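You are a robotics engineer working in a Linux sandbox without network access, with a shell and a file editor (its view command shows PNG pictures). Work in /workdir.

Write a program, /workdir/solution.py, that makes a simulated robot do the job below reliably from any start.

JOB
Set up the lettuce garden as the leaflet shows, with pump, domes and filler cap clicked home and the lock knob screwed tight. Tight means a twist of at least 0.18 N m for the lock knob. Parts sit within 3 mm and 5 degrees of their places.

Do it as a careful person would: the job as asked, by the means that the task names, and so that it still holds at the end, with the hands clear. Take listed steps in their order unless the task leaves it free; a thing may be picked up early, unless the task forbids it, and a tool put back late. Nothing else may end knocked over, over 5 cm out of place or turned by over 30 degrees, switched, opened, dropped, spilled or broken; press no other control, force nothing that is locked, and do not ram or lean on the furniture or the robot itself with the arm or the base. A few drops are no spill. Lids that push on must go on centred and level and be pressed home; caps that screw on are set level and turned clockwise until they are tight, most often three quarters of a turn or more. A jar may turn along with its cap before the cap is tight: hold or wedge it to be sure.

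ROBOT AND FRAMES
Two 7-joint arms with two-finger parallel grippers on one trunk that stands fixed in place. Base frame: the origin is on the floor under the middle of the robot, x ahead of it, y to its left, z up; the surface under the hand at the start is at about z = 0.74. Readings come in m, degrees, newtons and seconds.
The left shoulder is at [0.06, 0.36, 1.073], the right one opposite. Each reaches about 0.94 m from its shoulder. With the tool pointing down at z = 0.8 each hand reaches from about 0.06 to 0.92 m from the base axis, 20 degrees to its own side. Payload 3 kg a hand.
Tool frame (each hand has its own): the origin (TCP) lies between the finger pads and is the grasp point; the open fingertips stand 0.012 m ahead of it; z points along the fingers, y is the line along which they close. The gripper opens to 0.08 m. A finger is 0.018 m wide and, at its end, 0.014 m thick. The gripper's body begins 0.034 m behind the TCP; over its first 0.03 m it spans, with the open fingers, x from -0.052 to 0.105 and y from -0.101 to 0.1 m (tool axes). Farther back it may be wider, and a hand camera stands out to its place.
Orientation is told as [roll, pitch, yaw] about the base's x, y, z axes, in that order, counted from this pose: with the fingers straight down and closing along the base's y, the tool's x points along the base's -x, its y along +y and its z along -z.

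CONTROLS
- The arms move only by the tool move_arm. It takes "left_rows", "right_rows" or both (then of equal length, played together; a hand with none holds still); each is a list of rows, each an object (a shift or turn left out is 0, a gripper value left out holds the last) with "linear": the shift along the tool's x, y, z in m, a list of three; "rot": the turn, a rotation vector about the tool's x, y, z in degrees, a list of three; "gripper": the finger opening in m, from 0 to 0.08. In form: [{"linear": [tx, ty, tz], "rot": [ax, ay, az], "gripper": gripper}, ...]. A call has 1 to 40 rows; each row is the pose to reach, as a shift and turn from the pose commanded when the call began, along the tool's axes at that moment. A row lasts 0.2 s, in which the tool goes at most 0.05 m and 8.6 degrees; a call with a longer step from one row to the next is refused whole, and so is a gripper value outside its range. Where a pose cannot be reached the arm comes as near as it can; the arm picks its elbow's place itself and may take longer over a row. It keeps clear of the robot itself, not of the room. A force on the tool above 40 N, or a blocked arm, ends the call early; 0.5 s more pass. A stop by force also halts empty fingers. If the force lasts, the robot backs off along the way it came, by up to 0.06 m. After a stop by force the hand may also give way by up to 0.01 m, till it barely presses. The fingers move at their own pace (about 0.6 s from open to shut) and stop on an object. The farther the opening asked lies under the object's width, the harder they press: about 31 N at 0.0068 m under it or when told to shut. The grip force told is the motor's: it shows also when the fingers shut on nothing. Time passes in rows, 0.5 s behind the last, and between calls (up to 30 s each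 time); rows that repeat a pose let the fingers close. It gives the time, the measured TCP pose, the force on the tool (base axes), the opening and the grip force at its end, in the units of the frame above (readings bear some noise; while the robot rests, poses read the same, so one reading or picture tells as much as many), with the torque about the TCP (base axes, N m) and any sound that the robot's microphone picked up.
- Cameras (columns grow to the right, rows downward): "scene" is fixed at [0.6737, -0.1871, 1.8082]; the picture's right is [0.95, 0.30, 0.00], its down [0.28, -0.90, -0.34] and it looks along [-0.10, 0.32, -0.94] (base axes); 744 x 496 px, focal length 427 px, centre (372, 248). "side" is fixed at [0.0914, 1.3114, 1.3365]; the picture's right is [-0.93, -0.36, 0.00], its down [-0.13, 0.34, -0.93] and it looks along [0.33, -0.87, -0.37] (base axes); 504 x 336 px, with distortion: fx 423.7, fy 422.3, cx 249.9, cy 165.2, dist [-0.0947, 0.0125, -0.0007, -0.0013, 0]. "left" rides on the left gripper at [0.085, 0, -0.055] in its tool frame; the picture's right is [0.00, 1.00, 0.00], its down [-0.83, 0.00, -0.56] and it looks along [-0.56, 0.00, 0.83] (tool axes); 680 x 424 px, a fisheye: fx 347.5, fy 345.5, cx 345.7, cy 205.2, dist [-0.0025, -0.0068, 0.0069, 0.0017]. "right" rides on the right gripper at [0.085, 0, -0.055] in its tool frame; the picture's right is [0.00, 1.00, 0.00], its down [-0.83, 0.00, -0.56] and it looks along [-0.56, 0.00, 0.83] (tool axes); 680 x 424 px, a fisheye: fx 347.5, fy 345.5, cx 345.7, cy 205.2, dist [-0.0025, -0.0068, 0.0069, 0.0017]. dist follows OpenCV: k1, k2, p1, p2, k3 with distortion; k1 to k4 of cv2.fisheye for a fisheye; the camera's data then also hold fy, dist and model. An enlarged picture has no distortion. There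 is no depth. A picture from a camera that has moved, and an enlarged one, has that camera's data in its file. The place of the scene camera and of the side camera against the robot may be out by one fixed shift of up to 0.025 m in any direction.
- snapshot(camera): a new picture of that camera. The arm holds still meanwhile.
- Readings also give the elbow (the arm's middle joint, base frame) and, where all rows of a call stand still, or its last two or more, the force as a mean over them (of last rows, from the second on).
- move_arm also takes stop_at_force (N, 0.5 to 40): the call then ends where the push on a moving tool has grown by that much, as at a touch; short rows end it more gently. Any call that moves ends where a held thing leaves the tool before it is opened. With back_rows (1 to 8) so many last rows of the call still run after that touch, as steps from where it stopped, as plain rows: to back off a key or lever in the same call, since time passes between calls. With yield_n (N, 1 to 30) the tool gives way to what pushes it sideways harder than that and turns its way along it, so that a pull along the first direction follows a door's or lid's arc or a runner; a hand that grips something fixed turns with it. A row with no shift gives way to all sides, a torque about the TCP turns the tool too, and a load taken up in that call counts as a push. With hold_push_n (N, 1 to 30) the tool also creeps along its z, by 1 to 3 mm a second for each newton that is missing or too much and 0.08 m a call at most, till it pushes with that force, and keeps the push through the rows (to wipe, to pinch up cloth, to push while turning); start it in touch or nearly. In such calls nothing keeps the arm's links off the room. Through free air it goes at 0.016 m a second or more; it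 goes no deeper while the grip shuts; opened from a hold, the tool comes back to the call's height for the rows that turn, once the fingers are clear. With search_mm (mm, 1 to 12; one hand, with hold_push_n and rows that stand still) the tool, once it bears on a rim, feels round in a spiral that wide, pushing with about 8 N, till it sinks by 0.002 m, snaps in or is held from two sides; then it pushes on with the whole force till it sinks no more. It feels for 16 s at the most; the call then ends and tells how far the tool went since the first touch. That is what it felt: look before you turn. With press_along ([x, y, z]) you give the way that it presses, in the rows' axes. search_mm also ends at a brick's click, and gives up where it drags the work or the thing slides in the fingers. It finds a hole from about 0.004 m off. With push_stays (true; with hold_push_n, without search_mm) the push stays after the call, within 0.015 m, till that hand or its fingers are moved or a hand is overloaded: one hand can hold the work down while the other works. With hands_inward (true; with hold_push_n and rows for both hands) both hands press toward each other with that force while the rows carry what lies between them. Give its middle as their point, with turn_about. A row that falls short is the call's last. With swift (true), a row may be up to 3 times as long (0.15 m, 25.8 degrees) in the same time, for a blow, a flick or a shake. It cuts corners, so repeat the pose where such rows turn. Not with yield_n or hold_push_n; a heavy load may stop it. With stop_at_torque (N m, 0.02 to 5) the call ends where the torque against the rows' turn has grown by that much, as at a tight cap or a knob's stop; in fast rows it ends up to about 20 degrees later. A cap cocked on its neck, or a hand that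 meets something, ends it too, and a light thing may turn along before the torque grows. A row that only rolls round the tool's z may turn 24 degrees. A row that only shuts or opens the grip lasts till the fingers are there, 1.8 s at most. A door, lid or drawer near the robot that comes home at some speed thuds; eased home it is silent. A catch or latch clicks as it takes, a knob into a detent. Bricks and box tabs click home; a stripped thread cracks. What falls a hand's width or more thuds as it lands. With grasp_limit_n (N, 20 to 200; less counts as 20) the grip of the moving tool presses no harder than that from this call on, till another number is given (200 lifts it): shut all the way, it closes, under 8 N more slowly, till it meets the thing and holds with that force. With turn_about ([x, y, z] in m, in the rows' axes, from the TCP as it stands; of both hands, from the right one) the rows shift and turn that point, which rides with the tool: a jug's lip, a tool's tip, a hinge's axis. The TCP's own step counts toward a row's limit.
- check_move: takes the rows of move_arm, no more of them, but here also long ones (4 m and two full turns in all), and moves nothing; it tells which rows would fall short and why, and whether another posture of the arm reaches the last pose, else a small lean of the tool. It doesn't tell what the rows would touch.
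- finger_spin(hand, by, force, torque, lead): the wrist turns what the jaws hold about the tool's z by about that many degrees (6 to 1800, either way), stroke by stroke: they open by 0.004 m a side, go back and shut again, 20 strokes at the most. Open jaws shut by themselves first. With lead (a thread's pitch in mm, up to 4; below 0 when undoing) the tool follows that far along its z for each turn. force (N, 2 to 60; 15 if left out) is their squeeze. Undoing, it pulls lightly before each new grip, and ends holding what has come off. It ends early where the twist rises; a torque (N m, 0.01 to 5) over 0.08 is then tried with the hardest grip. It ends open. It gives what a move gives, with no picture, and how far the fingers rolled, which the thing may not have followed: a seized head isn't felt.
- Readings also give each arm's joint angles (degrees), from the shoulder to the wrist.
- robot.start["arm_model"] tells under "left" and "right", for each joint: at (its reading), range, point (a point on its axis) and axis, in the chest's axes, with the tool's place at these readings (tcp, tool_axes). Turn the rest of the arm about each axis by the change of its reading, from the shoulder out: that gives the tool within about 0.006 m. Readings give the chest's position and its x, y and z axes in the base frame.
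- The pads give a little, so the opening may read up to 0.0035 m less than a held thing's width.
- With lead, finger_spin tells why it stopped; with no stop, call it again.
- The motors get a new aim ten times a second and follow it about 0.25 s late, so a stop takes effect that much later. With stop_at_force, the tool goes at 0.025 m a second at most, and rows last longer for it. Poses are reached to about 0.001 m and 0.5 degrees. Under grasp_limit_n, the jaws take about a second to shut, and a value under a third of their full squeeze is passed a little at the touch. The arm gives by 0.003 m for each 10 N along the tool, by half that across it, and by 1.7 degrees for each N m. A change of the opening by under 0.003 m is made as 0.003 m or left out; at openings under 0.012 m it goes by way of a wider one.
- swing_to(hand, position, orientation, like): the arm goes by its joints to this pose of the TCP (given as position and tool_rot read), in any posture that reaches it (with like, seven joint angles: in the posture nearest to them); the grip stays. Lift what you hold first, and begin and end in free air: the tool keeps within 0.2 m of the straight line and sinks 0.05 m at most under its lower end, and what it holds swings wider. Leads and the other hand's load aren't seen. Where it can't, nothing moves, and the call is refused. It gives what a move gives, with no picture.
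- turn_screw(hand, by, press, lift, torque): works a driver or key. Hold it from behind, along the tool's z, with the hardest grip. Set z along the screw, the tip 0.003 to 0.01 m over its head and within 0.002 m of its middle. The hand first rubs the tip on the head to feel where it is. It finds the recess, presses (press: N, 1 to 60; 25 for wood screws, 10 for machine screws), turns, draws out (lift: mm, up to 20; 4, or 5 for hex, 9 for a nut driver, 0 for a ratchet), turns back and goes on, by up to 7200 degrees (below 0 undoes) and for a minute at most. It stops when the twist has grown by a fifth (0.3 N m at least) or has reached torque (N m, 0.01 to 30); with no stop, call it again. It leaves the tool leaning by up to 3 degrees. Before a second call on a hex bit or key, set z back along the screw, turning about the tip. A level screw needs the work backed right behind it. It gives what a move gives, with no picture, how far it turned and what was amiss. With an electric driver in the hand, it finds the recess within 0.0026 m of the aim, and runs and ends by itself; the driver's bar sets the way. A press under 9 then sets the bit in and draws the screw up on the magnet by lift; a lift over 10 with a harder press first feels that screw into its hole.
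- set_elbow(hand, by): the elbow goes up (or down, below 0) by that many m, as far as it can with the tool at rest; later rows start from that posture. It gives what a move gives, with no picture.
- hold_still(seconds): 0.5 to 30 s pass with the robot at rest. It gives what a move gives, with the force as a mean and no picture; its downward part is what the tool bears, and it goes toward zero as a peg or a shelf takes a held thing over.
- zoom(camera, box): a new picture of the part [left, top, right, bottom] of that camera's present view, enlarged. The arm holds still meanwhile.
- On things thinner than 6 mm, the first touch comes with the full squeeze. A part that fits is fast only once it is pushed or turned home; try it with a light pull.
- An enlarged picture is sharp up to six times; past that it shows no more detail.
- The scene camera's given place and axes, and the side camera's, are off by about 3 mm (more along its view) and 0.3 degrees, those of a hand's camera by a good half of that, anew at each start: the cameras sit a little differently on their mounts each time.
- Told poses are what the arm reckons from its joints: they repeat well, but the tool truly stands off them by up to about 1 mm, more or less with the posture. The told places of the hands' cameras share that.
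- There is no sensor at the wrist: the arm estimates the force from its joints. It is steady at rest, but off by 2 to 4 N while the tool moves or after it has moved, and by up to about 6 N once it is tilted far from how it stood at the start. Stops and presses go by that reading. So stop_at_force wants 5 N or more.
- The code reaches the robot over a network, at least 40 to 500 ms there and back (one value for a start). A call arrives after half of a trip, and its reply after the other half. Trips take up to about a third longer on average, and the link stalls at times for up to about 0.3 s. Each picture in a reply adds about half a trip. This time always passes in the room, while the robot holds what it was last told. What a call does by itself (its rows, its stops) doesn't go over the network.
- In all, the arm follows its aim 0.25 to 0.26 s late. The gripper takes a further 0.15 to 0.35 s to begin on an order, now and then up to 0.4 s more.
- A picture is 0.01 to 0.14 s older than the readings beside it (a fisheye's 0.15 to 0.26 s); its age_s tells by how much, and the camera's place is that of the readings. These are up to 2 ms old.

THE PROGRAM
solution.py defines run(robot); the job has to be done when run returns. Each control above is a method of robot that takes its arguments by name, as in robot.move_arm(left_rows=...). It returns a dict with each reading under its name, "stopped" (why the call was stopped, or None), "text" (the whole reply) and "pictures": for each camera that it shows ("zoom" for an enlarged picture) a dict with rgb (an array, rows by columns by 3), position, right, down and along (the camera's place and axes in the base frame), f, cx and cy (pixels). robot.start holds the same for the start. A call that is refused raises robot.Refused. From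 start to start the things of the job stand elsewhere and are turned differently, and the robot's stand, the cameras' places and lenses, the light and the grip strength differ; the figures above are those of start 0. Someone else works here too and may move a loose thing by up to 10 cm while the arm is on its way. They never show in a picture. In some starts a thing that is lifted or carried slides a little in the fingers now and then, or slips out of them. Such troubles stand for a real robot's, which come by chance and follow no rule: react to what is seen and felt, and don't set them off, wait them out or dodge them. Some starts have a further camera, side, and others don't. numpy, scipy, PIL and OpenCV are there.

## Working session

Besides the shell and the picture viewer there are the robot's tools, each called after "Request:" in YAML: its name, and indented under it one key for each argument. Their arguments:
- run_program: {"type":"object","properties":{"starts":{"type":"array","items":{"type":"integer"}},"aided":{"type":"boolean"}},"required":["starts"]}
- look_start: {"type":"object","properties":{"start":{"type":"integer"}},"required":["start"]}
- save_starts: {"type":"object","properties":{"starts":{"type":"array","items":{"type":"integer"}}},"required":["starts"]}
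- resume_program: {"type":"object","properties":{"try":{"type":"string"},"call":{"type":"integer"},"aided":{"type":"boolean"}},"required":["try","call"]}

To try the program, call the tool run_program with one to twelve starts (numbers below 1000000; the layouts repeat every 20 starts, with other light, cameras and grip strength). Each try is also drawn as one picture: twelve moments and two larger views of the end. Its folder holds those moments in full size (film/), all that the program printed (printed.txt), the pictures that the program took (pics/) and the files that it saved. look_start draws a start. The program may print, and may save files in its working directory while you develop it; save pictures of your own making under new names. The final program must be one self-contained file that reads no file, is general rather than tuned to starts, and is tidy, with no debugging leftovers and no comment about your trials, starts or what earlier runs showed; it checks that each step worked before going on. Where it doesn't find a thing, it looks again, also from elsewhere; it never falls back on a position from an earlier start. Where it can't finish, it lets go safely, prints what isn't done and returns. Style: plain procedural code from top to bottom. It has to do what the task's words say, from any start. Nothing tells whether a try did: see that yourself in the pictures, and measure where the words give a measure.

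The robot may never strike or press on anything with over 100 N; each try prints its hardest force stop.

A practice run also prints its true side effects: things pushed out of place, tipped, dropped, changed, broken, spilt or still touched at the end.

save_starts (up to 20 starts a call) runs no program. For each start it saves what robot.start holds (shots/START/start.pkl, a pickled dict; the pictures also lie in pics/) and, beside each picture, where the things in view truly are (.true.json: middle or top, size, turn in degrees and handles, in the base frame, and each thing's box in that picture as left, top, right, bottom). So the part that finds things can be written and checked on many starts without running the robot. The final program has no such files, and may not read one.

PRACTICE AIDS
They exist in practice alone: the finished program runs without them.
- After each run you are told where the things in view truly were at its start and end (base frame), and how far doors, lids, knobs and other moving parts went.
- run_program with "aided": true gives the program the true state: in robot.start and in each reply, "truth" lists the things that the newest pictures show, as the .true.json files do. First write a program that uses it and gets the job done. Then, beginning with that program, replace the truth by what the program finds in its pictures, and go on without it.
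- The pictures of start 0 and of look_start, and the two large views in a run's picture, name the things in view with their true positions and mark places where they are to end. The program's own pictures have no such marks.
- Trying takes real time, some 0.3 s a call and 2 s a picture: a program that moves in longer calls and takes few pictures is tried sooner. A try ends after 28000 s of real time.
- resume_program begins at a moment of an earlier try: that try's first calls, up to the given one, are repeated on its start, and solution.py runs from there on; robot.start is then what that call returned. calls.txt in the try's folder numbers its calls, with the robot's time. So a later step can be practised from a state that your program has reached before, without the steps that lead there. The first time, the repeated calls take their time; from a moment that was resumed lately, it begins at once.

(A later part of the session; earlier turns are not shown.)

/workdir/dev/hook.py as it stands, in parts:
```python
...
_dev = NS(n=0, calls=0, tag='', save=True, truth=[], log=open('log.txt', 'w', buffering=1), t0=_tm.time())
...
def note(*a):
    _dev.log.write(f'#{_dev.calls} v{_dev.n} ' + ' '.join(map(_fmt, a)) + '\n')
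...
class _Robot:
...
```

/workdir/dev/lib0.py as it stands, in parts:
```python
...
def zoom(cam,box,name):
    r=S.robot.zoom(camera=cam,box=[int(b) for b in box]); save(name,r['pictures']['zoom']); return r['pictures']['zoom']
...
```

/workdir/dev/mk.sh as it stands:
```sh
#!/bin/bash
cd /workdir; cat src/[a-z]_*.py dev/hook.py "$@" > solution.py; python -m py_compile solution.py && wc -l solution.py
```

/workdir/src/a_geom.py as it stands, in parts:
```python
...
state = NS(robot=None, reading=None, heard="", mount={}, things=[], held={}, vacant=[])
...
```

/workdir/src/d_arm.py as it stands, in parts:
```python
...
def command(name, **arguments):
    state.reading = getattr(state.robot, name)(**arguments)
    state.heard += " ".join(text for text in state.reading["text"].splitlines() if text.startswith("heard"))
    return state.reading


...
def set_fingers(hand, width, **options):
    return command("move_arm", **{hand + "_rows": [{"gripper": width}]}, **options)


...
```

View /tmp/m.png

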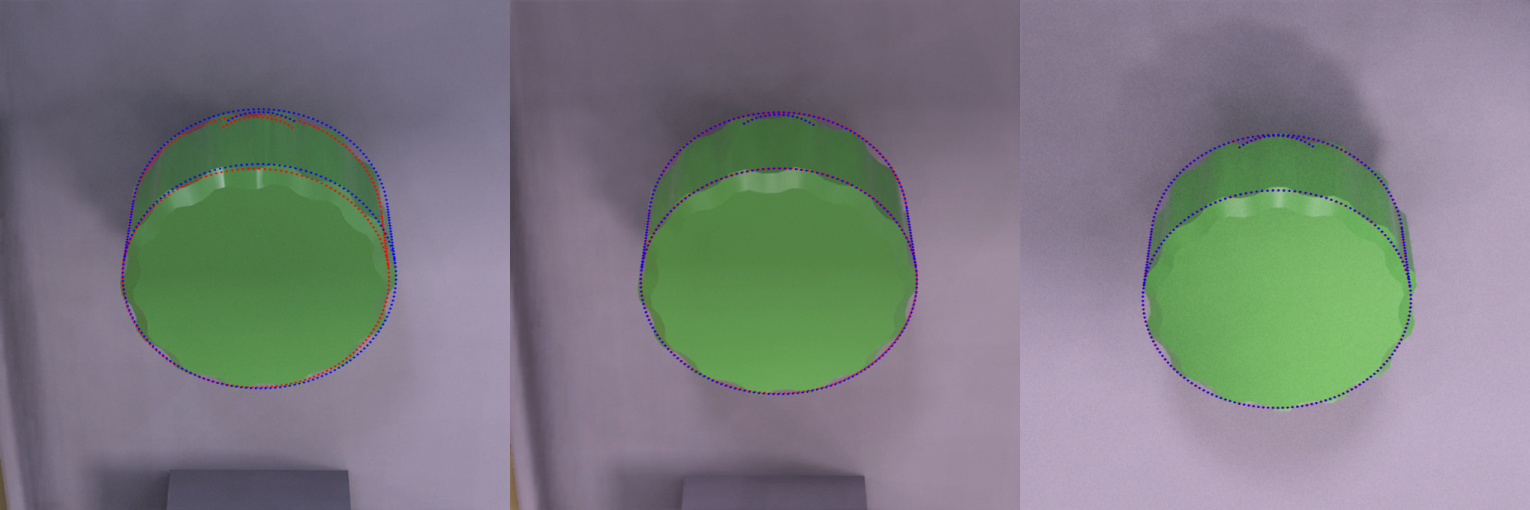

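```bash
cd /workdir; grep -n finger_spin runs/013_start30/calls.txt | cut -c1-200; tail -n 4 runs/013_start30/calls.txt | cut -c1-160; cat > dev/m_torque.py <<'E'

def run(robot):
    state.robot, state.reading = _Robot(robot), robot.start
    state.robot.start = {**robot.start, 'arm_model': {h: {'point': [[0.06, s * .36, 0]]} for h, s in (('left', 1), ('right', -1))}}
    h = 'right'
    def truth():
        r = state.robot.snapshot(camera='scene')
        note([(t['name'].split()[-1], t['centre'], t['yaw'], t['tilt']) for t in r['truth'] if t['name'].split()[-1] in ('base', 'hood', 'knob')])
        p = state.robot.zoom(camera=h, box=[240, 230, 434, 424])['pictures']['zoom']; _dev.n += 1
        cv2.imwrite(f'k{_dev.n}.jpg', p['rgb'][..., ::-1]); note('yaw', state.reading[h + '_tool_rot'])
    truth()
    # slow roll with the moment read at each step
    set_fingers(h, 0, grasp_limit_n=200)
    for k in range(10):
        command('move_arm', right_rows=[{'rot': [0, 0, 1.5]}] * 3)
    for k in range(6):
        command('move_arm', right_rows=[{'rot': [0, 0, -1.0]}] * 3)
    set_fingers(h, 0.045); truth()
    for k in range(3):
        command('move_arm', right_rows=[{'rot': [0, 0, 1.5]}] * 3)
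    for k in range(3):
        command('move_arm', right_rows=[{'rot': [0, 0, -1.5]}] * 3)
    for tq in (0.3, 0.4, 0.5, 0.7):
        command('finger_spin', hand=h, by=60, force=20, torque=tq, lead=1.0); truth()
E
dev/mk.sh dev/m_torque.py
```

```text
484:484 882.3 s finger_spin
485:485 944.7 s finger_spin
486:486 990.2 s finger_spin
486 990.2 s finger_spin
487 992.0 s move_arm
488 993.3 s hold_still
489 993.5 s zoom
1087 solution.py
```

```bash
cd /workdir; ls; ls src dev; wc -l src/*.py dev/*.py; cat dev/m_torque.py
```

```text
__pycache__
dev
pics
runs
shots
solution.py
src
start0
dev:
cal1.py
cal2.py
cal3.pkl
cal3.py
cal4.py
cal5.py
dv.py
hook.py
lib0.py
m_aided.py
m_survey.py
m_torque.py
mk.sh
mont.py
t_hunt.py
t_plan.py
t_stock.py
trace.py
vis.py

src:
a_geom.py
b_parts.py
c_fit.py
d_arm.py
e_find.py
f_plan.py
g_work.py
   85 src/a_geom.py
  150 src/b_parts.py
  147 src/c_fit.py
  127 src/d_arm.py
  177 src/e_find.py
   88 src/f_plan.py
  249 src/g_work.py
   24 dev/cal1.py
    7 dev/cal2.py
   27 dev/cal3.py
   30 dev/cal4.py
   34 dev/cal5.py
   97 dev/dv.py
   40 dev/hook.py
   53 dev/lib0.py
   19 dev/m_aided.py
   20 dev/m_survey.py
   24 dev/m_torque.py
   14 dev/mont.py
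   20 dev/t_hunt.py
   21 dev/t_plan.py
   16 dev/t_stock.py
   10 dev/trace.py
  194 dev/vis.py
 1673 total

def run(robot):
    state.robot, state.reading = _Robot(robot), robot.start
    state.robot.start = {**robot.start, 'arm_model': {h: {'point': [[0.06, s * .36, 0]]} for h, s in (('left', 1), ('right', -1))}}
    h = 'right'
    def truth():
        r = state.robot.snapshot(camera='scene')
        note([(t['name'].split()[-1], t['centre'], t['yaw'], t['tilt']) for t in r['truth'] if t['name'].split()[-1] in ('base', 'hood', 'knob')])
        p = state.robot.zoom(camera=h, box=[240, 230, 434, 424])['pictures']['zoom']; _dev.n += 1
        cv2.imwrite(f'k{_dev.n}.jpg', p['rgb'][..., ::-1]); note('yaw', state.reading[h + '_tool_rot'])
    truth()
    # slow roll with the moment read at each step
    set_fingers(h, 0, grasp_limit_n=200)
    for k in range(10):
        command('move_arm', right_rows=[{'rot': [0, 0, 1.5]}] * 3)
    for k in range(6):
        command('move_arm', right_rows=[{'rot': [0, 0, -1.0]}] * 3)
    set_fingers(h, 0.045); truth()
    for k in range(3):
        command('move_arm', right_rows=[{'rot': [0, 0, 1.5]}] * 3)
    for k in range(3):
        command('move_arm', right_rows=[{'rot': [0, 0, -1.5]}] * 3)
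    for tq in (0.3, 0.4, 0.5, 0.7):
        command('finger_spin', hand=h, by=60, force=20, torque=tq, lead=1.0); truth()
```

```bash
cd /workdir; cat src/a_geom.py src/b_parts.py src/c_fit.py
```

```text
"""Sets up the lettuce garden, step by step as the leaflet shows.

Every part is found by fitting a wire model of it to the pictures of the hand cameras. It is then
gripped, measured again in the fingers, brought over its place, felt into it and checked.
Poses are 4 x 4 matrices in metres; the parts' own shapes are in millimetres.
"""
from types import SimpleNamespace as NS

import cv2
import numpy as np
from numpy.linalg import inv, norm
from scipy.ndimage import median_filter
from scipy.spatial.transform import Rotation

MM = 0.001
UP = np.array([0.0, 0.0, 1.0])
TABLE = 0.740
TRAY = TABLE + 4 * MM
TOOL_DOWN = np.diag([-1.0, 1.0, -1.0])
HANDS = ("left", "right")

state = NS(robot=None, reading=None, heard="", mount={}, things=[], held={}, vacant=[])


class Trouble(Exception):
    """A step went wrong in a way that calls for a fresh look."""


# ---------------------------------------------------------------- poses

def frame(position=(0, 0, 0), turn=np.eye(3)):
    pose = np.eye(4)
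    pose[:3, :3], pose[:3, 3] = turn, position
    return pose


def spin(vector):
    return Rotation.from_rotvec(vector, degrees=True).as_matrix()


def euler(roll, pitch, yaw):
    return Rotation.from_euler("xyz", [roll, pitch, yaw], degrees=True).as_matrix()


def upright(position, yaw=0.0):
    return frame(position, spin([0, 0, yaw]))


def offset(x=0.0, y=0.0, z=0.0, yaw=0.0):
    return upright(np.array([x, y, z]) * MM, yaw)


def raised(pose, height):
    return frame(pose[:3, 3] + UP * height, pose[:3, :3])


def nudged(pose, change):
    """The pose shifted by change[:3] mm and turned about its origin by change[3:] degrees."""
    return frame(pose[:3, 3] + np.asarray(change[:3]) * MM, spin(change[3:]) @ pose[:3, :3])


def carry(pose, points):
    return np.asarray(points) @ pose[:3, :3].T + pose[:3, 3]


def unit(vectors):
    return vectors / np.maximum(norm(vectors, axis=-1, keepdims=True), 1e-12)


def heading(vector):
    return np.degrees(np.arctan2(vector[1], vector[0]))


def wrapped(angle):
    return (angle + 180) % 360 - 180


def angle_between(a, b):
    return np.degrees(np.arccos(np.clip(unit(a) @ unit(b), -1, 1)))


def apart(a, b):
    """The level distance between two poses."""
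    return norm(a[:2, 3] - b[:2, 3])


# ---------------------------------------------------------------- shapes

def box(low, high, fillet=0.0, trim=1.0, cut=False, drawn=True):
    return NS(form="box", low=np.array(low, float), high=np.array(high, float), fillet=fillet, trim=trim,
              cut=cut, drawn=drawn)


def block(half_x, half_y, bottom, top, x=0.0, y=0.0, **options):
    return box([x - half_x, y - half_y, bottom], [x + half_x, y + half_y, top], **options)


def lathe(profile, rings, x=0.0, y=0.0, cut=False):
    """A round body from (radius, height) pairs; rings are the pairs that show as an edge."""
    return NS(form="lathe", profile=np.array(profile, float), rings=rings, at=np.array([x, y, 0.0]), cut=cut,
              drawn=True)


def bore(radius, bottom, top, x=0.0, y=0.0, rings=(1, 2)):
    return lathe([(radius, bottom - 2), (radius, bottom), (radius, top), (radius, top + 2)], rings, x, y, cut=True)


def line(start, end, printed=False):
    return NS(form="line", start=np.array(start, float), end=np.array(end, float), printed=printed)


def rectangle(half_x, half_y, z, x=0.0, y=0.0, trim=1.0):
    return ([line([x - half_x + trim, y + s * half_y, z], [x + half_x - trim, y + s * half_y, z]) for s in (-1, 1)]
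            + [line([x + s * half_x, y - half_y + trim, z], [x + s * half_x, y + half_y - trim, z]) for s in (-1, 1)])


BASKET_HOLES = [(-62, -27), (-62, 27), (62, -27), (62, 27)]
CAP_HOLE, GAUGE_HOLE, SOCKET = (0, -36), (0, 36), (0, 74.1)
SLATS = [first + side * 8.125 * k for first, side in ((30.3, 1), (-33.3, -1)) for k in range(7)]
DOME_TOP = [(18.15 * np.cos(a), 23.8 + 11.9 * np.sin(a)) for a in np.radians(np.arange(0, 90, 14.8))]

SHAPES = {
    "base": [block(105, 60, 0, 84.7, drawn=False), block(102, 57, 4, 95, cut=True, drawn=False),
             *rectangle(105, 60, 84.7, trim=7), *rectangle(102.1, 57.1, 84.7, trim=7), *rectangle(105, 60, 0, trim=7),
             line([-94, 52.1, 79], [94, 52.1, 79]), line([-94, -52.1, 79], [94, -52.1, 79]),
             block(14.1, 14.1, 0, 85, *SOCKET), block(9.3, 9.3, 25, 95, *SOCKET, cut=True, drawn=False),
             *rectangle(11.3, 11.3, 85, *SOCKET),
             block(21.6, 16.6, 4.2, 13.7), block(18.6, 13.6, 4, 20, cut=True, drawn=False), *rectangle(18.6, 13.6, 4.4)],
    "deck": [block(101.5, 56.5, -6, 0, trim=6), *[bore(15.4, -6, 0, *hole) for hole in BASKET_HOLES],
             bore(6.12, -6, 0, *GAUGE_HOLE), bore(10.8, -6, 0, *CAP_HOLE), block(21.7, 6, -3, 20, fillet=2.5)],
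    "pump": [block(18, 13, 0, 38, fillet=2.9), lathe([(4, 38), (4, 48)], [1])],
    "cap": [lathe([(8.6, 0), (10.3, 2), (10.3, 7), (14.5, 7.01), (14.5, 10), (8, 10.01), (8, 24)], [4, 6])],
    "gauge": [lathe([(5.8, 0), (5.8, 55), (9.5, 55.01), (9.5, 58.3), (7, 58.31), (7, 80.3), (5, 83.3)], [3])],
    "basket": [lathe([(11.9, 0), (15, 40), (19, 40.01), (19, 52), (15, 52.01), (15, 55)], [3, 5]),
               bore(12.1, 20, 55, rings=[2])],
    "plug": [lathe([(7.3, 0), (8.6, 3), (11.4, 60)], [2])],
    "dome": [lathe([(18.15, 0), *DOME_TOP], [1])],
    "post": [block(9, 9, 2, 200), block(6, 6, 200, 218.5), lathe([(3, 218.5), (3, 230.5)], [1])],
    "hood": [block(100, 45, 0, 11.5, 0, -74.2, fillet=4.5, trim=4), block(11, 37.5, 4, 26.8, 0, -71.3, fillet=4),
             block(16.2, 16.2, 0, 19), block(6.1, 6.1, -2, 25, cut=True, drawn=False), *rectangle(6.1, 6.1, 19),
             block(16, 9, 2, 10, 0, -25, drawn=False),
             *[line([x, -98, 11.5], [x, -50, 11.5], printed=True) for slat in SLATS for x in (slat - 1.8, slat + 1.8)],
             *[line([x - 1, y, 11.5], [x + 1, y, 11.5], printed=True) for x in SLATS for y in (-99.2, -49.2)]],
    "knob": [lathe([(7.2, 0), (7.2, 13.2), (14.55, 13.21), (14.55, 25), (13.5, 26)], [3])],
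}


def depth_in(shape, points):
    """How deep points lie inside a shape; below zero outside it."""
    depth = np.full(points.shape[:-1], -1000.0)
    for piece in shape:
        if piece.form == "box":
            over = np.abs(points - (piece.low + piece.high) / 2) - (piece.high - piece.low) / 2 + piece.fillet
            inside = piece.fillet - norm(np.maximum(over, 0), axis=-1) - np.minimum(over.max(-1), 0)
        elif piece.form == "lathe":
            radii, heights = piece.profile.T
            z = points[..., 2]
            inside = np.interp(z, heights, radii) - norm(points[..., :2] - piece.at[:2], axis=-1)
            inside = np.minimum(inside, np.minimum(z - heights[0], heights[-1] - z))
        else:
            continue
        depth = np.minimum(depth, -inside) if piece.cut else np.maximum(depth, inside)
    return depth


def stretch(start, end, step, trim=0.0):
    length = norm(end - start)
    count = max(1, int((length - 2 * trim) / step))
    shares = (trim + (length - 2 * trim) * (np.arange(count) + 0.5) / count) / length
    return start + shares[:, None] * (end - start), np.tile((end - start) / length, (count, 1))


def box_outline(piece, eye, step):
    corners = (piece.low + piece.fillet, piece.high - piece.fillet)
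    for axis in range(3):
        across = [(axis + 1) % 3, (axis + 2) % 3]
        for sides in ((0, 0), (0, 1), (1, 0), (1, 1)):
            start, end = corners[0].copy(), corners[1].copy()
            start[across] = end[across] = [corners[side][k] for side, k in zip(sides, across)]
            if norm(end - start) < 2 * piece.trim + 2:
                continue
            points, ways = stretch(start, end, step, piece.trim)
            if not piece.fillet:
                yield points, ways
                continue
            for sign in (1, -1):
                outward = sign * unit(np.cross(ways, eye - points))
                grazed = (outward[:, across] * (np.array(sides) - 0.5) >= 0).all(1)
                yield (points + outward * piece.fillet)[grazed], ways[grazed]


def lathe_outline(piece, eye, step):
    eye = eye - piece.at
    spans = np.diff(np.vstack([piece.profile[0] * [0, 1], piece.profile, piece.profile[-1] * [0, 1]]), axis=0)
    for index, (radius, z) in enumerate(piece.profile):
        angles = np.linspace(0, 2 * np.pi, max(12, int(6.28 * radius / step)), endpoint=False)
        cos, sin = np.cos(angles), np.sin(angles)
        below, above = ((eye[0] * cos + eye[1] * sin - radius) * rise > (eye[2] - z) * run
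                        for run, rise in spans[index:index + 2])
        shown = ((below != above) & (not piece.cut)) | (index in piece.rings)
        yield (piece.at + np.c_[radius * cos, radius * sin, z + 0 * cos])[shown], np.c_[-sin, cos, 0 * cos][shown]
    for start, end in zip(piece.profile[:-1], piece.profile[1:]):
        if piece.cut or end[1] - start[1] < 0.1:
            continue
        points, ways = stretch(start, end, step)
        cos = (points[:, 0] - (points[:, 1] - eye[2]) * ways[:, 0] / ways[:, 1]) / max(norm(eye[:2]), 1e-6)
        points, ways, cos = points[abs(cos) < 1], ways[abs(cos) < 1], cos[abs(cos) < 1]
        for sign in (1, -1):
            angles = np.arctan2(eye[1], eye[0]) + sign * np.arccos(cos)
            outward = np.c_[np.cos(angles), np.sin(angles)]
            yield piece.at + np.c_[points[:, :1] * outward, points[:, 1]], np.c_[ways[:, :1] * outward, ways[:, 1]]


def outline(shape, eye, step):
    """Points on the edges and silhouettes of a shape as seen from eye, with their directions."""
    runs = []
    for piece in shape:
        if piece.form == "line":
            runs.append(stretch(piece.start, piece.end, step))
        elif piece.drawn:
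            runs += (box_outline if piece.form == "box" else lathe_outline)(piece, eye, step)
    return np.vstack([points for points, _ in runs]), np.vstack([ways for _, ways in runs])


def fingers(width):
    half = width / MM / 2
    return [piece for side in (-1, 1) for piece in (block(9.5, 7, -7, 12, 0, side * (half + 7)),
                                                    block(11, 9, -34, -7, 0, side * (half + 17)))]


HAND_BODY = [block(24, 102, -150, -34), box([0, -20, -100], [106, 20, -36]), box([-52, -18, -100], [0, 18, -38]),
             block(46, 46, -280, -100)]
EYES = [np.array([x, y, 1]) * 1000.0 for x in (-1, 1) for y in (-1, 1)]
HULLS = {kind: np.unique(np.vstack([outline(shape, eye, 6)[0] for eye in EYES]).round(), axis=0) * MM
         for kind, shape in SHAPES.items()}

# ---------------------------------------------------------------- seeing

SIGHT_STEPS = np.r_[1:8:1.0, 8:50:3.0, 50:150:5.0]


def project(view, points, camera=None):
    seen = carry(inv(view.camera if camera is None else camera), points)
    return seen[..., :2] / seen[..., 2:] * view.f + view.centre


def in_picture(view, pixels, margin=6):
    return ((pixels > margin) & (pixels < np.array(view.rgb.shape[1::-1]) - 1 - margin)).all(-1)


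def pixels_per_mm(view, point):
    return view.f * MM / norm(point - view.camera[:3, 3])


def shrunk(view, scale):
    """The picture at a smaller scale, in tones that make edges in shadow as strong as lit ones."""
    small = cv2.resize(view.rgb.astype(np.float32), None, fx=scale, fy=scale, interpolation=cv2.INTER_AREA)
    return 100 * np.log(small + 25)


def sample(image, pixels):
    return cv2.remap(image, pixels.astype(np.float32), None, cv2.INTER_LINEAR, borderMode=cv2.BORDER_REPLICATE)


def unhidden(view, points, hiding):
    """Which of the points no (shape, pose, margin) in hiding covers in this view."""
    clear = np.ones(len(points), bool)
    toward = unit(view.camera[:3, 3] - points)
    for shape, pose, margin in hiding:
        ahead = np.maximum(((pose[:3, 3] - points) * toward).sum(1, keepdims=True) - 0.1, 0)
        sight = (points + toward * ahead)[clear, None] + toward[clear, None] * SIGHT_STEPS[:, None] * MM
        clear[clear] = depth_in(shape, carry(inv(pose), sight) / MM).max(1) < margin
    return clear


def visible_outline(view, shape, pose, step, others=()):
    """The outline that neither the fingers nor other (shape, pose) pairs hide, in the shape's axes and in metres."""
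    points, ways = outline(shape, carry(inv(pose), view.camera[:3, 3]) / MM, step)
    placed = carry(pose, points * MM)
    shown = abs((unit(view.camera[:3, 3] - placed) * (ways @ pose[:3, :3].T)).sum(1)) < 0.97
    shown[shown] = unhidden(view, placed[shown], [(shape, pose, 0.12), (fingers(view.opening), view.tool, -0.6),
                                                  *[(other, place, -0.6) for other, place in others]])
    return points[shown] * MM, ways[shown]


def edge_maps(view, scale):
    """For eight directions, how clearly an edge runs that way at each pixel."""
    tones = cv2.GaussianBlur(shrunk(view, scale), (0, 0), 0.7)
    across, down = (cv2.Sobel(tones, -1, 1 - k, k) / 8 for k in (0, 1))
    angles = np.arange(8) * np.pi / 8
    slopes = np.array([norm(down * np.cos(a) - across * np.sin(a), axis=2) for a in angles], np.float32)
    slopes = np.maximum(slopes - np.roll(slopes, 4, axis=0), 0)
    return np.array([cv2.GaussianBlur(s / (s + 4), (0, 0), 0.8) for s in slopes])


def cached(view, maker, key):
    store = vars(view).setdefault("store", {})
    if key not in store:
        store[key] = maker(view, key)
    return store[key]


def support(view, points, ways, pose, shifts, spacing):
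    """How well edges bear out an outline at each of many shifts of its pose, from 0 to 1."""
    if len(points) < 8:
        return np.zeros(len(shifts))
    scale = min(1, 2 * MM / spacing / pixels_per_mm(view, pose[:3, 3]))
    maps = cached(view, edge_maps, 2 ** (np.round(2 * np.log2(scale)) / 2))
    placed = carry(pose, points)
    tangents = project(view, placed + ways @ pose[:3, :3].T * 1e-4) - project(view, placed)
    directions = np.round(np.arctan2(tangents[:, 1], tangents[:, 0]) / (np.pi / 8)).astype(int) % 8
    pixels = project(view, placed + shifts[:, None])
    inside = in_picture(view, pixels, 2)
    cells = ((pixels * inside[..., None] + 0.5) * maps.shape[2] / view.rgb.shape[1]).astype(int)
    found = maps[directions, cells[..., 1], cells[..., 0]] * inside
    return found.sum(1) / np.maximum(inside.sum(1), 0.7 * len(points))


def nearest_edges(view, points, ways, reach):
    """Looks across an outline for edges, reach pixels each way: their places, normals and strengths."""
    if not hasattr(view, "tones"):
        view.tones = cv2.GaussianBlur(shrunk(view, 1), (0, 0), 0.9)
    pixels = project(view, points)
    tangents = unit(project(view, points + ways * 1e-4) - pixels)
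    normals = tangents[:, ::-1] * [-1, 1]
    steps = np.arange(-reach - 2, reach + 3)
    profiles = np.mean([sample(view.tones, (pixels + tangents * k)[:, None] + normals[:, None] * steps[:, None])
                        for k in (-4, -2, 0, 2, 4)], axis=0)
    slopes = norm(profiles[:, 2:] - profiles[:, :-2], axis=2) / 2
    before, slope, after, steps = slopes[:, :-2], slopes[:, 1:-1], slopes[:, 2:], steps[2:-2]
    merit = (slope >= before) * (slope > after) * slope / (slope + 5) * np.exp(-(steps / reach) ** 2)
    best = (np.arange(len(points)), merit.argmax(1))
    bend = np.minimum(before[best] - 2 * slope[best] + after[best], -1e-6)
    shifts = steps[best[1]] + np.clip((before[best] - after[best]) / bend / 2, -0.5, 0.5)
    edges = pixels + normals * shifts[:, None]
    ends = sample(view.tones, edges[:, None] + tangents[:, None] * np.array([[-1.5], [1.5]]))
    strength = np.maximum(slope[best] - norm(ends[:, 0] - ends[:, 1], axis=1) / 2, 0) * (merit[best] > 0)
    return edges, normals, strength ** 2 / (strength ** 2 + 2)


def fit(views, shape, pose, leeway, others=(), reaches=(3, 2, 1.2, 0.7, 0.5), about=None, mount_leeway=(1e-4,) * 6):
    """Fits a shape's pose, and if asked the camera's mount, to the edges in the views.

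    leeway tells how far the pose may be off, in mm along and degrees round the axes of about. The
    result's quality is the share of the visible outline that lies on an edge.
    """
    def changed(by):
        return about @ nudged(np.eye(4), by[:6]) @ inv(about) @ pose

    about = frame(pose[:3, 3]) if about is None else about
    mounts = [inv(view.tool) @ view.camera for view in views]
    prior = np.diag(np.r_[leeway, mount_leeway] ** -2.0)
    change, quality = np.zeros(12), 0.0
    for reach in reaches:
        placed, misses, slopes, weights, bands = changed(change), [], [], [], []
        for view, mount in zip(views, mounts):
            view.camera = view.tool @ nudged(mount, change[6:])
            scale = pixels_per_mm(view, placed[:3, 3])
            points, ways = visible_outline(view, shape, placed, max(0.8, 5 / scale), others)
            inside = in_picture(view, project(view, carry(placed, points)))
            if inside.sum() < 8:
                continue
            points, ways, band = points[inside], ways[inside], max(3, round(reach * scale))
            edges, normals, strengths = nearest_edges(view, carry(placed, points), ways @ placed[:3, :3].T, band)
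            tried = np.array([((project(view, carry(changed(x), points), view.tool @ nudged(mount, x[6:]))
                                - edges) * normals).sum(1) for x in change + np.vstack([np.zeros(12), np.eye(12) / 100])])
            misses.append(tried[0])
            slopes.append((tried[1:] - tried[0]).T * 100)
            weights.append(strengths)
            bands.append(np.full(len(points), max(0.8, band / 3.5, scale / 4.5)))
        if not misses:
            break
        misses, slopes, weights, bands = map(np.concatenate, (misses, slopes, weights, bands))
        step = np.zeros(12)
        for _ in range(8):
            trust = weights / (1 + ((misses + slopes @ step) / bands) ** 2) ** 2
            step = -np.linalg.solve(slopes.T @ (slopes * trust[:, None]) + prior,
                                    slopes.T @ (trust * misses) + prior @ change)
        change += step
        quality = np.mean(weights * (abs(misses + slopes @ step) < 1.5 * bands))
    return NS(pose=changed(change), mount=nudged(mounts[0], change[6:]), quality=quality)
```

```bash
cd /workdir; cat src/d_arm.py src/e_find.py
```

```text
# ---------------------------------------------------------------- arms

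CAMERA = frame([0.085, 0, -0.055], spin([0, -34.2, 0]) @ spin([0, 0, 90]))
WRIST_MIDDLE = {"left": -45.0, "right": 45.0}
WRIST_PLAY = 148.0
ARM_SPAN = 0.703


def command(name, **arguments):
    state.reading = getattr(state.robot, name)(**arguments)
    state.heard += " ".join(text for text in state.reading["text"].splitlines() if text.startswith("heard"))
    return state.reading


def tool(hand):
    return frame(state.reading[hand + "_position"], euler(*state.reading[hand + "_tool_rot"]) @ TOOL_DOWN)


def opening(hand):
    return state.reading[hand + "_grip_width"]


def pointing_down(position, yaw, pitch=0.0):
    return frame(position, euler(0, pitch, yaw) @ TOOL_DOWN)


def shoulder(hand):
    start = state.robot.start
    return np.array(start["chest position"]) + start["arm_model"][hand]["point"][0]


def bearing(hand, position):
    return heading(position - shoulder(hand))


def wrist_angles(hand, pose):
    """Roll, pitch and yaw of a tool pose, with the yaw unwound into the wrist's range."""
    angles = Rotation.from_matrix(pose[:3, :3] @ TOOL_DOWN).as_euler("xyz", degrees=True)
    middle = bearing(hand, pose[:3, 3]) + WRIST_MIDDLE[hand]
    angles[2] = middle + wrapped(angles[2] - middle)
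    return angles


def overreach(hand, pose):
    """How far the wrist would lie beyond the arm's comfortable span."""
    wrist = pose[:3, 3] - 0.207 * pose[:3, 2] - shoulder(hand)
    axial = wrist @ pose[:3, 2]
    return np.hypot(axial, norm(wrist - axial * pose[:3, 2]) - 0.088) - ARM_SPAN


def reachable(hand, pose):
    twist = wrist_angles(hand, pose)[2] - bearing(hand, pose[:3, 3]) - WRIST_MIDDLE[hand]
    return overreach(hand, pose) <= 0 and abs(twist) <= WRIST_PLAY


def within_reach(hand, pose):
    """The pose, drawn toward the shoulder as far as is needed to reach it."""
    inward = unit((shoulder(hand) - pose[:3, 3]) * [1, 1, 0])
    while overreach(hand, pose) > 0:
        pose = frame(pose[:3, 3] + inward * 0.004, pose[:3, :3])
    return pose


def row(start, pose):
    step = inv(start) @ pose
    return {"linear": step[:3, 3].tolist(), "rot": Rotation.from_matrix(step[:3, :3]).as_rotvec(degrees=True).tolist()}


def course(hand, start, goal, pace):
    """Poses on the straight way between two poses, eased at both ends, with the wrist turning the way it can go."""
    here, there = wrist_angles(hand, start), wrist_angles(hand, goal)
    shift, turn = goal[:3, 3] - start[:3, 3], there - here
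    count = int(np.ceil(max(norm(shift) / pace, norm(turn) / 7.5, 1)))
    weights = np.r_[0.4, np.ones(count), 0.4] if count > 1 else np.ones(1)
    return [frame(start[:3, 3] + shift * share, euler(*(here + turn * share)) @ TOOL_DOWN)
            for share in np.cumsum(weights) / weights.sum()]


def move(hand, goal, pace=0.04, gripper=None, **options):
    """A straight move, pace metres to a row. Tells why it was stopped, or None."""
    for _ in range(4):
        start = tool(hand)
        poses = course(hand, start, goal, pace)
        poses, rest = (poses, []) if len(poses) <= 24 else (poses[:22], poses[22:])
        rows = [row(start, pose) for pose in poses]
        if gripper is not None:
            rows[0]["gripper"] = gripper
        stopped = command("move_arm", **{hand + "_rows": rows}, **options)["stopped"]
        if stopped or not rest:
            return stopped


def set_fingers(hand, width, **options):
    return command("move_arm", **{hand + "_rows": [{"gripper": width}]}, **options)


def look(hand, points, margin):
    """An enlarged picture from the hand's camera that shows the points and a margin round them."""
    lens = state.robot.start["pictures"][hand]
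    height, width = lens["rgb"].shape[:2]
    seen = carry(inv(tool(hand) @ CAMERA), np.atleast_2d(points))
    off_axis = np.arctan2(norm(seen[:, :2], axis=1), seen[:, 2])[:, None]
    pixels = [lens["cx"], lens["cy"]] + unit(seen[:, :2]) * off_axis * lens["f"]
    spread = np.arctan(margin / norm(seen, axis=1))[:, None] * lens["f"]
    low, high = (pixels - spread).min(0), (pixels + spread).max(0)
    half = np.clip((high - low).max() / 2, 45, height / 2)
    centre = np.clip((low + high) / 2, half, [width - half, height - half])
    box = [int(edge) for edge in np.r_[centre - half, centre + half]]
    picture = state.robot.zoom(camera=hand, box=box)["pictures"]["zoom"]
    axes = Rotation.from_matrix(np.array([picture["right"], picture["down"], picture["along"]]).T).as_matrix()
    pose = frame(tool(hand)[:3, 3], axes @ CAMERA[:3, :3].T)
    return NS(hand=hand, tool=pose, camera=pose @ state.mount.get(hand, CAMERA), opening=opening(hand),
              aim=np.atleast_2d(points).mean(0), radius=margin, rgb=picture["rgb"], f=picture["f"],
              centre=np.array([picture["cx"], picture["cy"]]))


def settle():
    command("hold_still", seconds=0.6)


def viewpoint(hand, point, distance, yaw, pitch=0.0):
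    """The tool pose from which the camera sees a point clear of the fingers."""
    turn = euler(0, pitch, yaw) @ TOOL_DOWN
    sight = turn @ np.array([-0.4, 0, 0.917])
    return within_reach(hand, frame(point - sight * distance - turn @ CAMERA[:3, 3], turn))


# ---------------------------------------------------------------- finding

def ring(radius, z):
    return [(radius * np.cos(a), radius * np.sin(a), z) for a in np.arange(8) * np.pi / 4]


def looks(colours, radius, top, period=0, middle=(0, 0), foot=0):
    """How a standing part looks: where which colours show, its radius and height, the turn after which its
    outline repeats (0 if it is round), its middle, and how much of its foot a holder may hide."""
    return NS(colours=colours, radius=radius, top=top, period=period, middle=np.array([*middle, 0]) * MM, foot=foot)


LOOKS = {
    "base": looks({"pale": ring(40, 85)}, 120, 85, period=180),
    "deck": looks({"green": ring(20, 0)}, 115, 20, period=180),
    "hood": looks({"green": ring(6, 27)}, 110, 27, period=180, middle=(0, -74.2)),
    "post": looks({"any": [(0, 0, 100)]}, 20, 231, period=90, foot=32),
    "cap": looks({"orange": ring(4, 24) + ring(11, 10)}, 15, 24),
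    "gauge": looks({"blue": ring(3, 82)}, 10, 84, foot=28),
    "knob": looks({"green": ring(9, 26)}, 15, 26),
    "pump": looks({"dark": ring(9, 36)}, 22, 48, period=180),
    "basket": looks({"dark": ring(15, 52)}, 19, 55, foot=12),
    "plug": looks({"brown": ring(9, 55), "green": ring(3, 70)}, 12, 70, foot=12),
    "dome": looks({"clear": ring(9, 28)}, 18, 36),
}
COUNTS = {"basket": 4, "plug": 4, "dome": 4}
LARGE = ("base", "deck", "hood")


def ramp(values, none, full):
    return np.clip((values - none) / (full - none), 0, 1).astype(np.float32)


def colour_map(view, colour):
    """How well each pixel matches a colour, from 0 to 1, whatever the light."""
    tones = np.log(cv2.GaussianBlur(view.rgb.astype(np.float32), (0, 0), 1.5) + 10)
    red, green, blue = np.moveaxis(tones, 2, 0)

    def around(channel):
        small = cv2.resize(channel, None, fx=0.125, fy=0.125, interpolation=cv2.INTER_AREA)
        span = 2 * int(min(4.5 * pixels_per_mm(view, view.camera[:3, 3] * [1, 1, 0] + UP * TRAY), 20)) + 1
        return cv2.resize(median_filter(small, span), channel.shape[::-1])

    return {
        "green": lambda: ramp(green - np.maximum(red, blue), 0.08, 0.2),
        "orange": lambda: ramp(red - green, 0.2, 0.35) * ramp(red - blue, 0.6, 0.85),
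        "blue": lambda: ramp(blue - red, 0.2, 0.4) * ramp(green - red, 0.05, 0.2),
        "brown": lambda: ramp(red - blue, 0.05, 0.25) * ramp(np.percentile(red, 75) - red, 0.1, 0.4),
        "dark": lambda: ramp(np.percentile(blue, 85) - tones.max(2), 0.15, 0.5),
        "pale": lambda: ramp(red - blue, 0.45, 0.3) * ramp((red + blue) / 2 - green, 0.08, 0.04)
                        * ramp(green - np.maximum(red, blue), 0.15, 0.08) * ramp(green, 4.0, 4.4),
        "clear": lambda: ramp(green - red - around(green - red), 0.02, 0.08) * ramp(green - np.maximum(red, blue), 0.2, 0.1),
        "any": lambda: np.ones_like(red),
    }[colour]()


def colour_share(view, kind, middles):
    """How well the part's colours show if it stands with its middle at these points, from 0 to 1."""
    shares = []
    for colour, marks in LOOKS[kind].colours.items():
        pixels = project(view, middles[:, None] + np.array(marks) * MM)
        inside = in_picture(view, pixels)
        columns, rows = (pixels * inside[..., None]).round().astype(int).T
        shares.append((cached(view, colour_map, colour)[rows, columns] * inside.T).mean(0))
    return np.minimum(shares[0], 3 * shares[-1])


def sketch(shape, spacing):
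    """The shape without the printed lines that a search this coarse cannot tell apart."""
    return [piece for piece in shape if spacing < 1.6 * MM or not getattr(piece, "printed", False)]


def home_in(view, shape, pose, spacing, axes, pivot, turn, others=()):
    """Searches ever more finely round a pose: along the first two axes, and turned about the third."""
    grid = np.array([a * axes[0] + b * axes[1] for a in range(-3, 4) for b in range(-3, 4)])
    while spacing > 0.5 * MM:
        step = max(1.5 * spacing / MM, 7 / pixels_per_mm(view, pivot))
        points, ways = visible_outline(view, sketch(shape, spacing), pose, step, others)
        turned = [frame(pivot, spin(axes[2] * turn * k)) @ frame(-pivot) @ pose for k in (range(-2, 3) if turn else [0])]
        scores = np.array([support(view, points, ways, each, grid * spacing, spacing) for each in turned])
        which, where = np.unravel_index((scores - 0.002 * norm(grid, axis=1)).argmax(), scores.shape)
        pose, pivot = frame(grid[where] * spacing) @ turned[which], pivot + grid[where] * spacing
        spacing, turn = spacing / 2, turn / 2
    return pose


def middle_of(kind, pose):
    return carry(pose, LOOKS[kind].middle)


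def half_turned(kind, pose):
    return pose @ upright(2 * LOOKS[kind].middle, 180)


def sighting(view, kind, pose, spacing, others=(), rise=0.3):
    """Pins down a standing part near a pose, and rates how sure that is and how much of it shows."""
    part, shape = LOOKS[kind], SHAPES[kind]
    holder = [([block(13, 13, 0, part.foot)], pose)] if part.foot else []
    turn = np.degrees(spacing / MM / part.radius) if part.period else 0
    pose = home_in(view, shape, pose, spacing, np.eye(3), middle_of(kind, pose), turn, [*others, *holder])
    found = fit([view], shape, pose, [2, 2, rise, 0.01, 0.01, 2 if part.period else 0.01], [*others, *holder],
                reaches=(1.5, 1, 0.7, 0.5))
    colour = colour_share(view, kind, middle_of(kind, found.pose)[None])[0]
    whole, _ = visible_outline(view, shape, pose, part.radius / 8, holder)
    shown = carry(pose, whole)
    shown = in_picture(view, project(view, shown)) & unhidden(view, shown, [(s, p, 0) for s, p in others])
    return NS(kind=kind, pose=found.pose, score=found.quality * min(1, 0.2 + colour), shown=shown.sum() / (len(shown) + 1))


def hunt(view, kind, centre, radius, count):
    """The likeliest places within a radius where the view shows a standing part of this kind."""
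    part, floor = LOOKS[kind], TRAY + 6 * MM * (kind == "deck") - 4 * MM * (kind == "base")
    spacing = np.clip(part.radius / 6, 2, 7) * MM
    steps = np.arange(-radius, radius, spacing)
    spots = np.stack(np.meshgrid(centre[0] + steps, centre[1] + steps, floor), axis=-1).reshape(-1, 3)
    shares = colour_share(view, kind, spots)
    spots, shares = spots[shares > 0.4], shares[shares > 0.4]
    scores, yaws = np.zeros(len(spots)), np.zeros(len(spots))
    tiles = np.floor(spots[:, :2] / 0.07) @ [1, 100] * (kind not in LARGE)
    for tile in np.unique(tiles):
        members = np.flatnonzero(tiles == tile)
        middle = spots[members].mean(0)
        for turns, yaw in enumerate(np.arange(0, max(part.period, 1), np.degrees(1.5 * spacing / MM / part.radius))):
            pose = upright(middle, yaw) @ frame(-part.middle)
            if turns == 0 or kind not in LARGE:
                seen_from = upright(view.camera[:3, 3] * [1, 1, 0] + UP * floor) if kind in LARGE else pose
                points, ways = visible_outline(view, sketch(SHAPES[kind], spacing), seen_from, 1.5 * spacing / MM)
            rated = support(view, points, ways, pose, spots[members] - middle, spacing) * (1 + shares[members])
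            yaws[members[rated > scores[members]]] = yaw
            scores[members] = np.maximum(scores[members], rated)
    found, least = [], 0.7 * scores.max(initial=0)
    while len(found) < count and scores.max(initial=0) > least:
        best = scores.argmax()
        found.append(sighting(view, kind, upright(spots[best], yaws[best]) @ frame(-part.middle), spacing))
        scores[norm(spots - spots[best], axis=1) < min(1.5 * part.radius, 40) * MM] = 0
    if kind in LARGE:
        found += [sighting(view, kind, half_turned(kind, each.pose), 2 * MM) for each in found if each.score > 0.35]
    return sorted(found, key=lambda each: -each.score)


def covers(thing, point, margin=0.0):
    """Whether a point lies within a thing's outline as seen from above."""
    inside = carry(inv(thing.pose), point)[:2] / MM - LOOKS[thing.kind].middle[:2] / MM
    half = {"base": (105, 60), "deck": (101, 56), "hood": (100, 45)}.get(thing.kind)
    return (abs(inside) < np.add(half, margin)).all() if half else norm(inside) < LOOKS[thing.kind].radius + margin


def neighbours(things, point, radius=0.1):
    return [(SHAPES[thing.kind], thing.pose) for thing in things if covers(thing, point, radius / MM)]


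def stocktake(views, kind, count, known):
    """Up to count standing parts of a kind, clear of the known things, that the views agree on."""
    def taken(pose, things):
        return any(covers(thing, middle_of(kind, pose), 5) for thing in things)

    leads = [lead for view in views for lead in hunt(view, kind, view.aim, 1.2 * view.radius, count + 2)]
    rated, tried = [], []
    for lead in sorted(leads, key=lambda each: -each.score * each.shown):
        seen = any(apart(lead.pose, pose) < 0.005 and lead.pose[:3, 0] @ pose[:3, 0] > 0.9 for pose in tried)
        if lead.score < 0.4 or seen or taken(lead.pose, known) or len(tried) >= count + 4:
            continue
        tried.append(lead.pose)
        middle = middle_of(kind, lead.pose) + UP * min(LOOKS[kind].top, 100) * MM
        checks = [sighting(view, kind, lead.pose, 1.5 * MM, neighbours(known, middle)) for view in views
                  if in_picture(view, project(view, middle), 15)] or [lead]
        weights = np.array([check.shown for check in checks]) ** 3
        best = max(checks, key=lambda check: check.score * check.shown)
        rated.append(NS(kind=kind, pose=best.pose, seat=None,
                        score=weights @ [check.score for check in checks] / (weights.sum() + 0.1)))
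    found = []
    for thing in sorted(rated, key=lambda each: -each.score):
        if len(found) < count and thing.score > 0.42 and not taken(thing.pose, found):
            found.append(thing)
    return found
```

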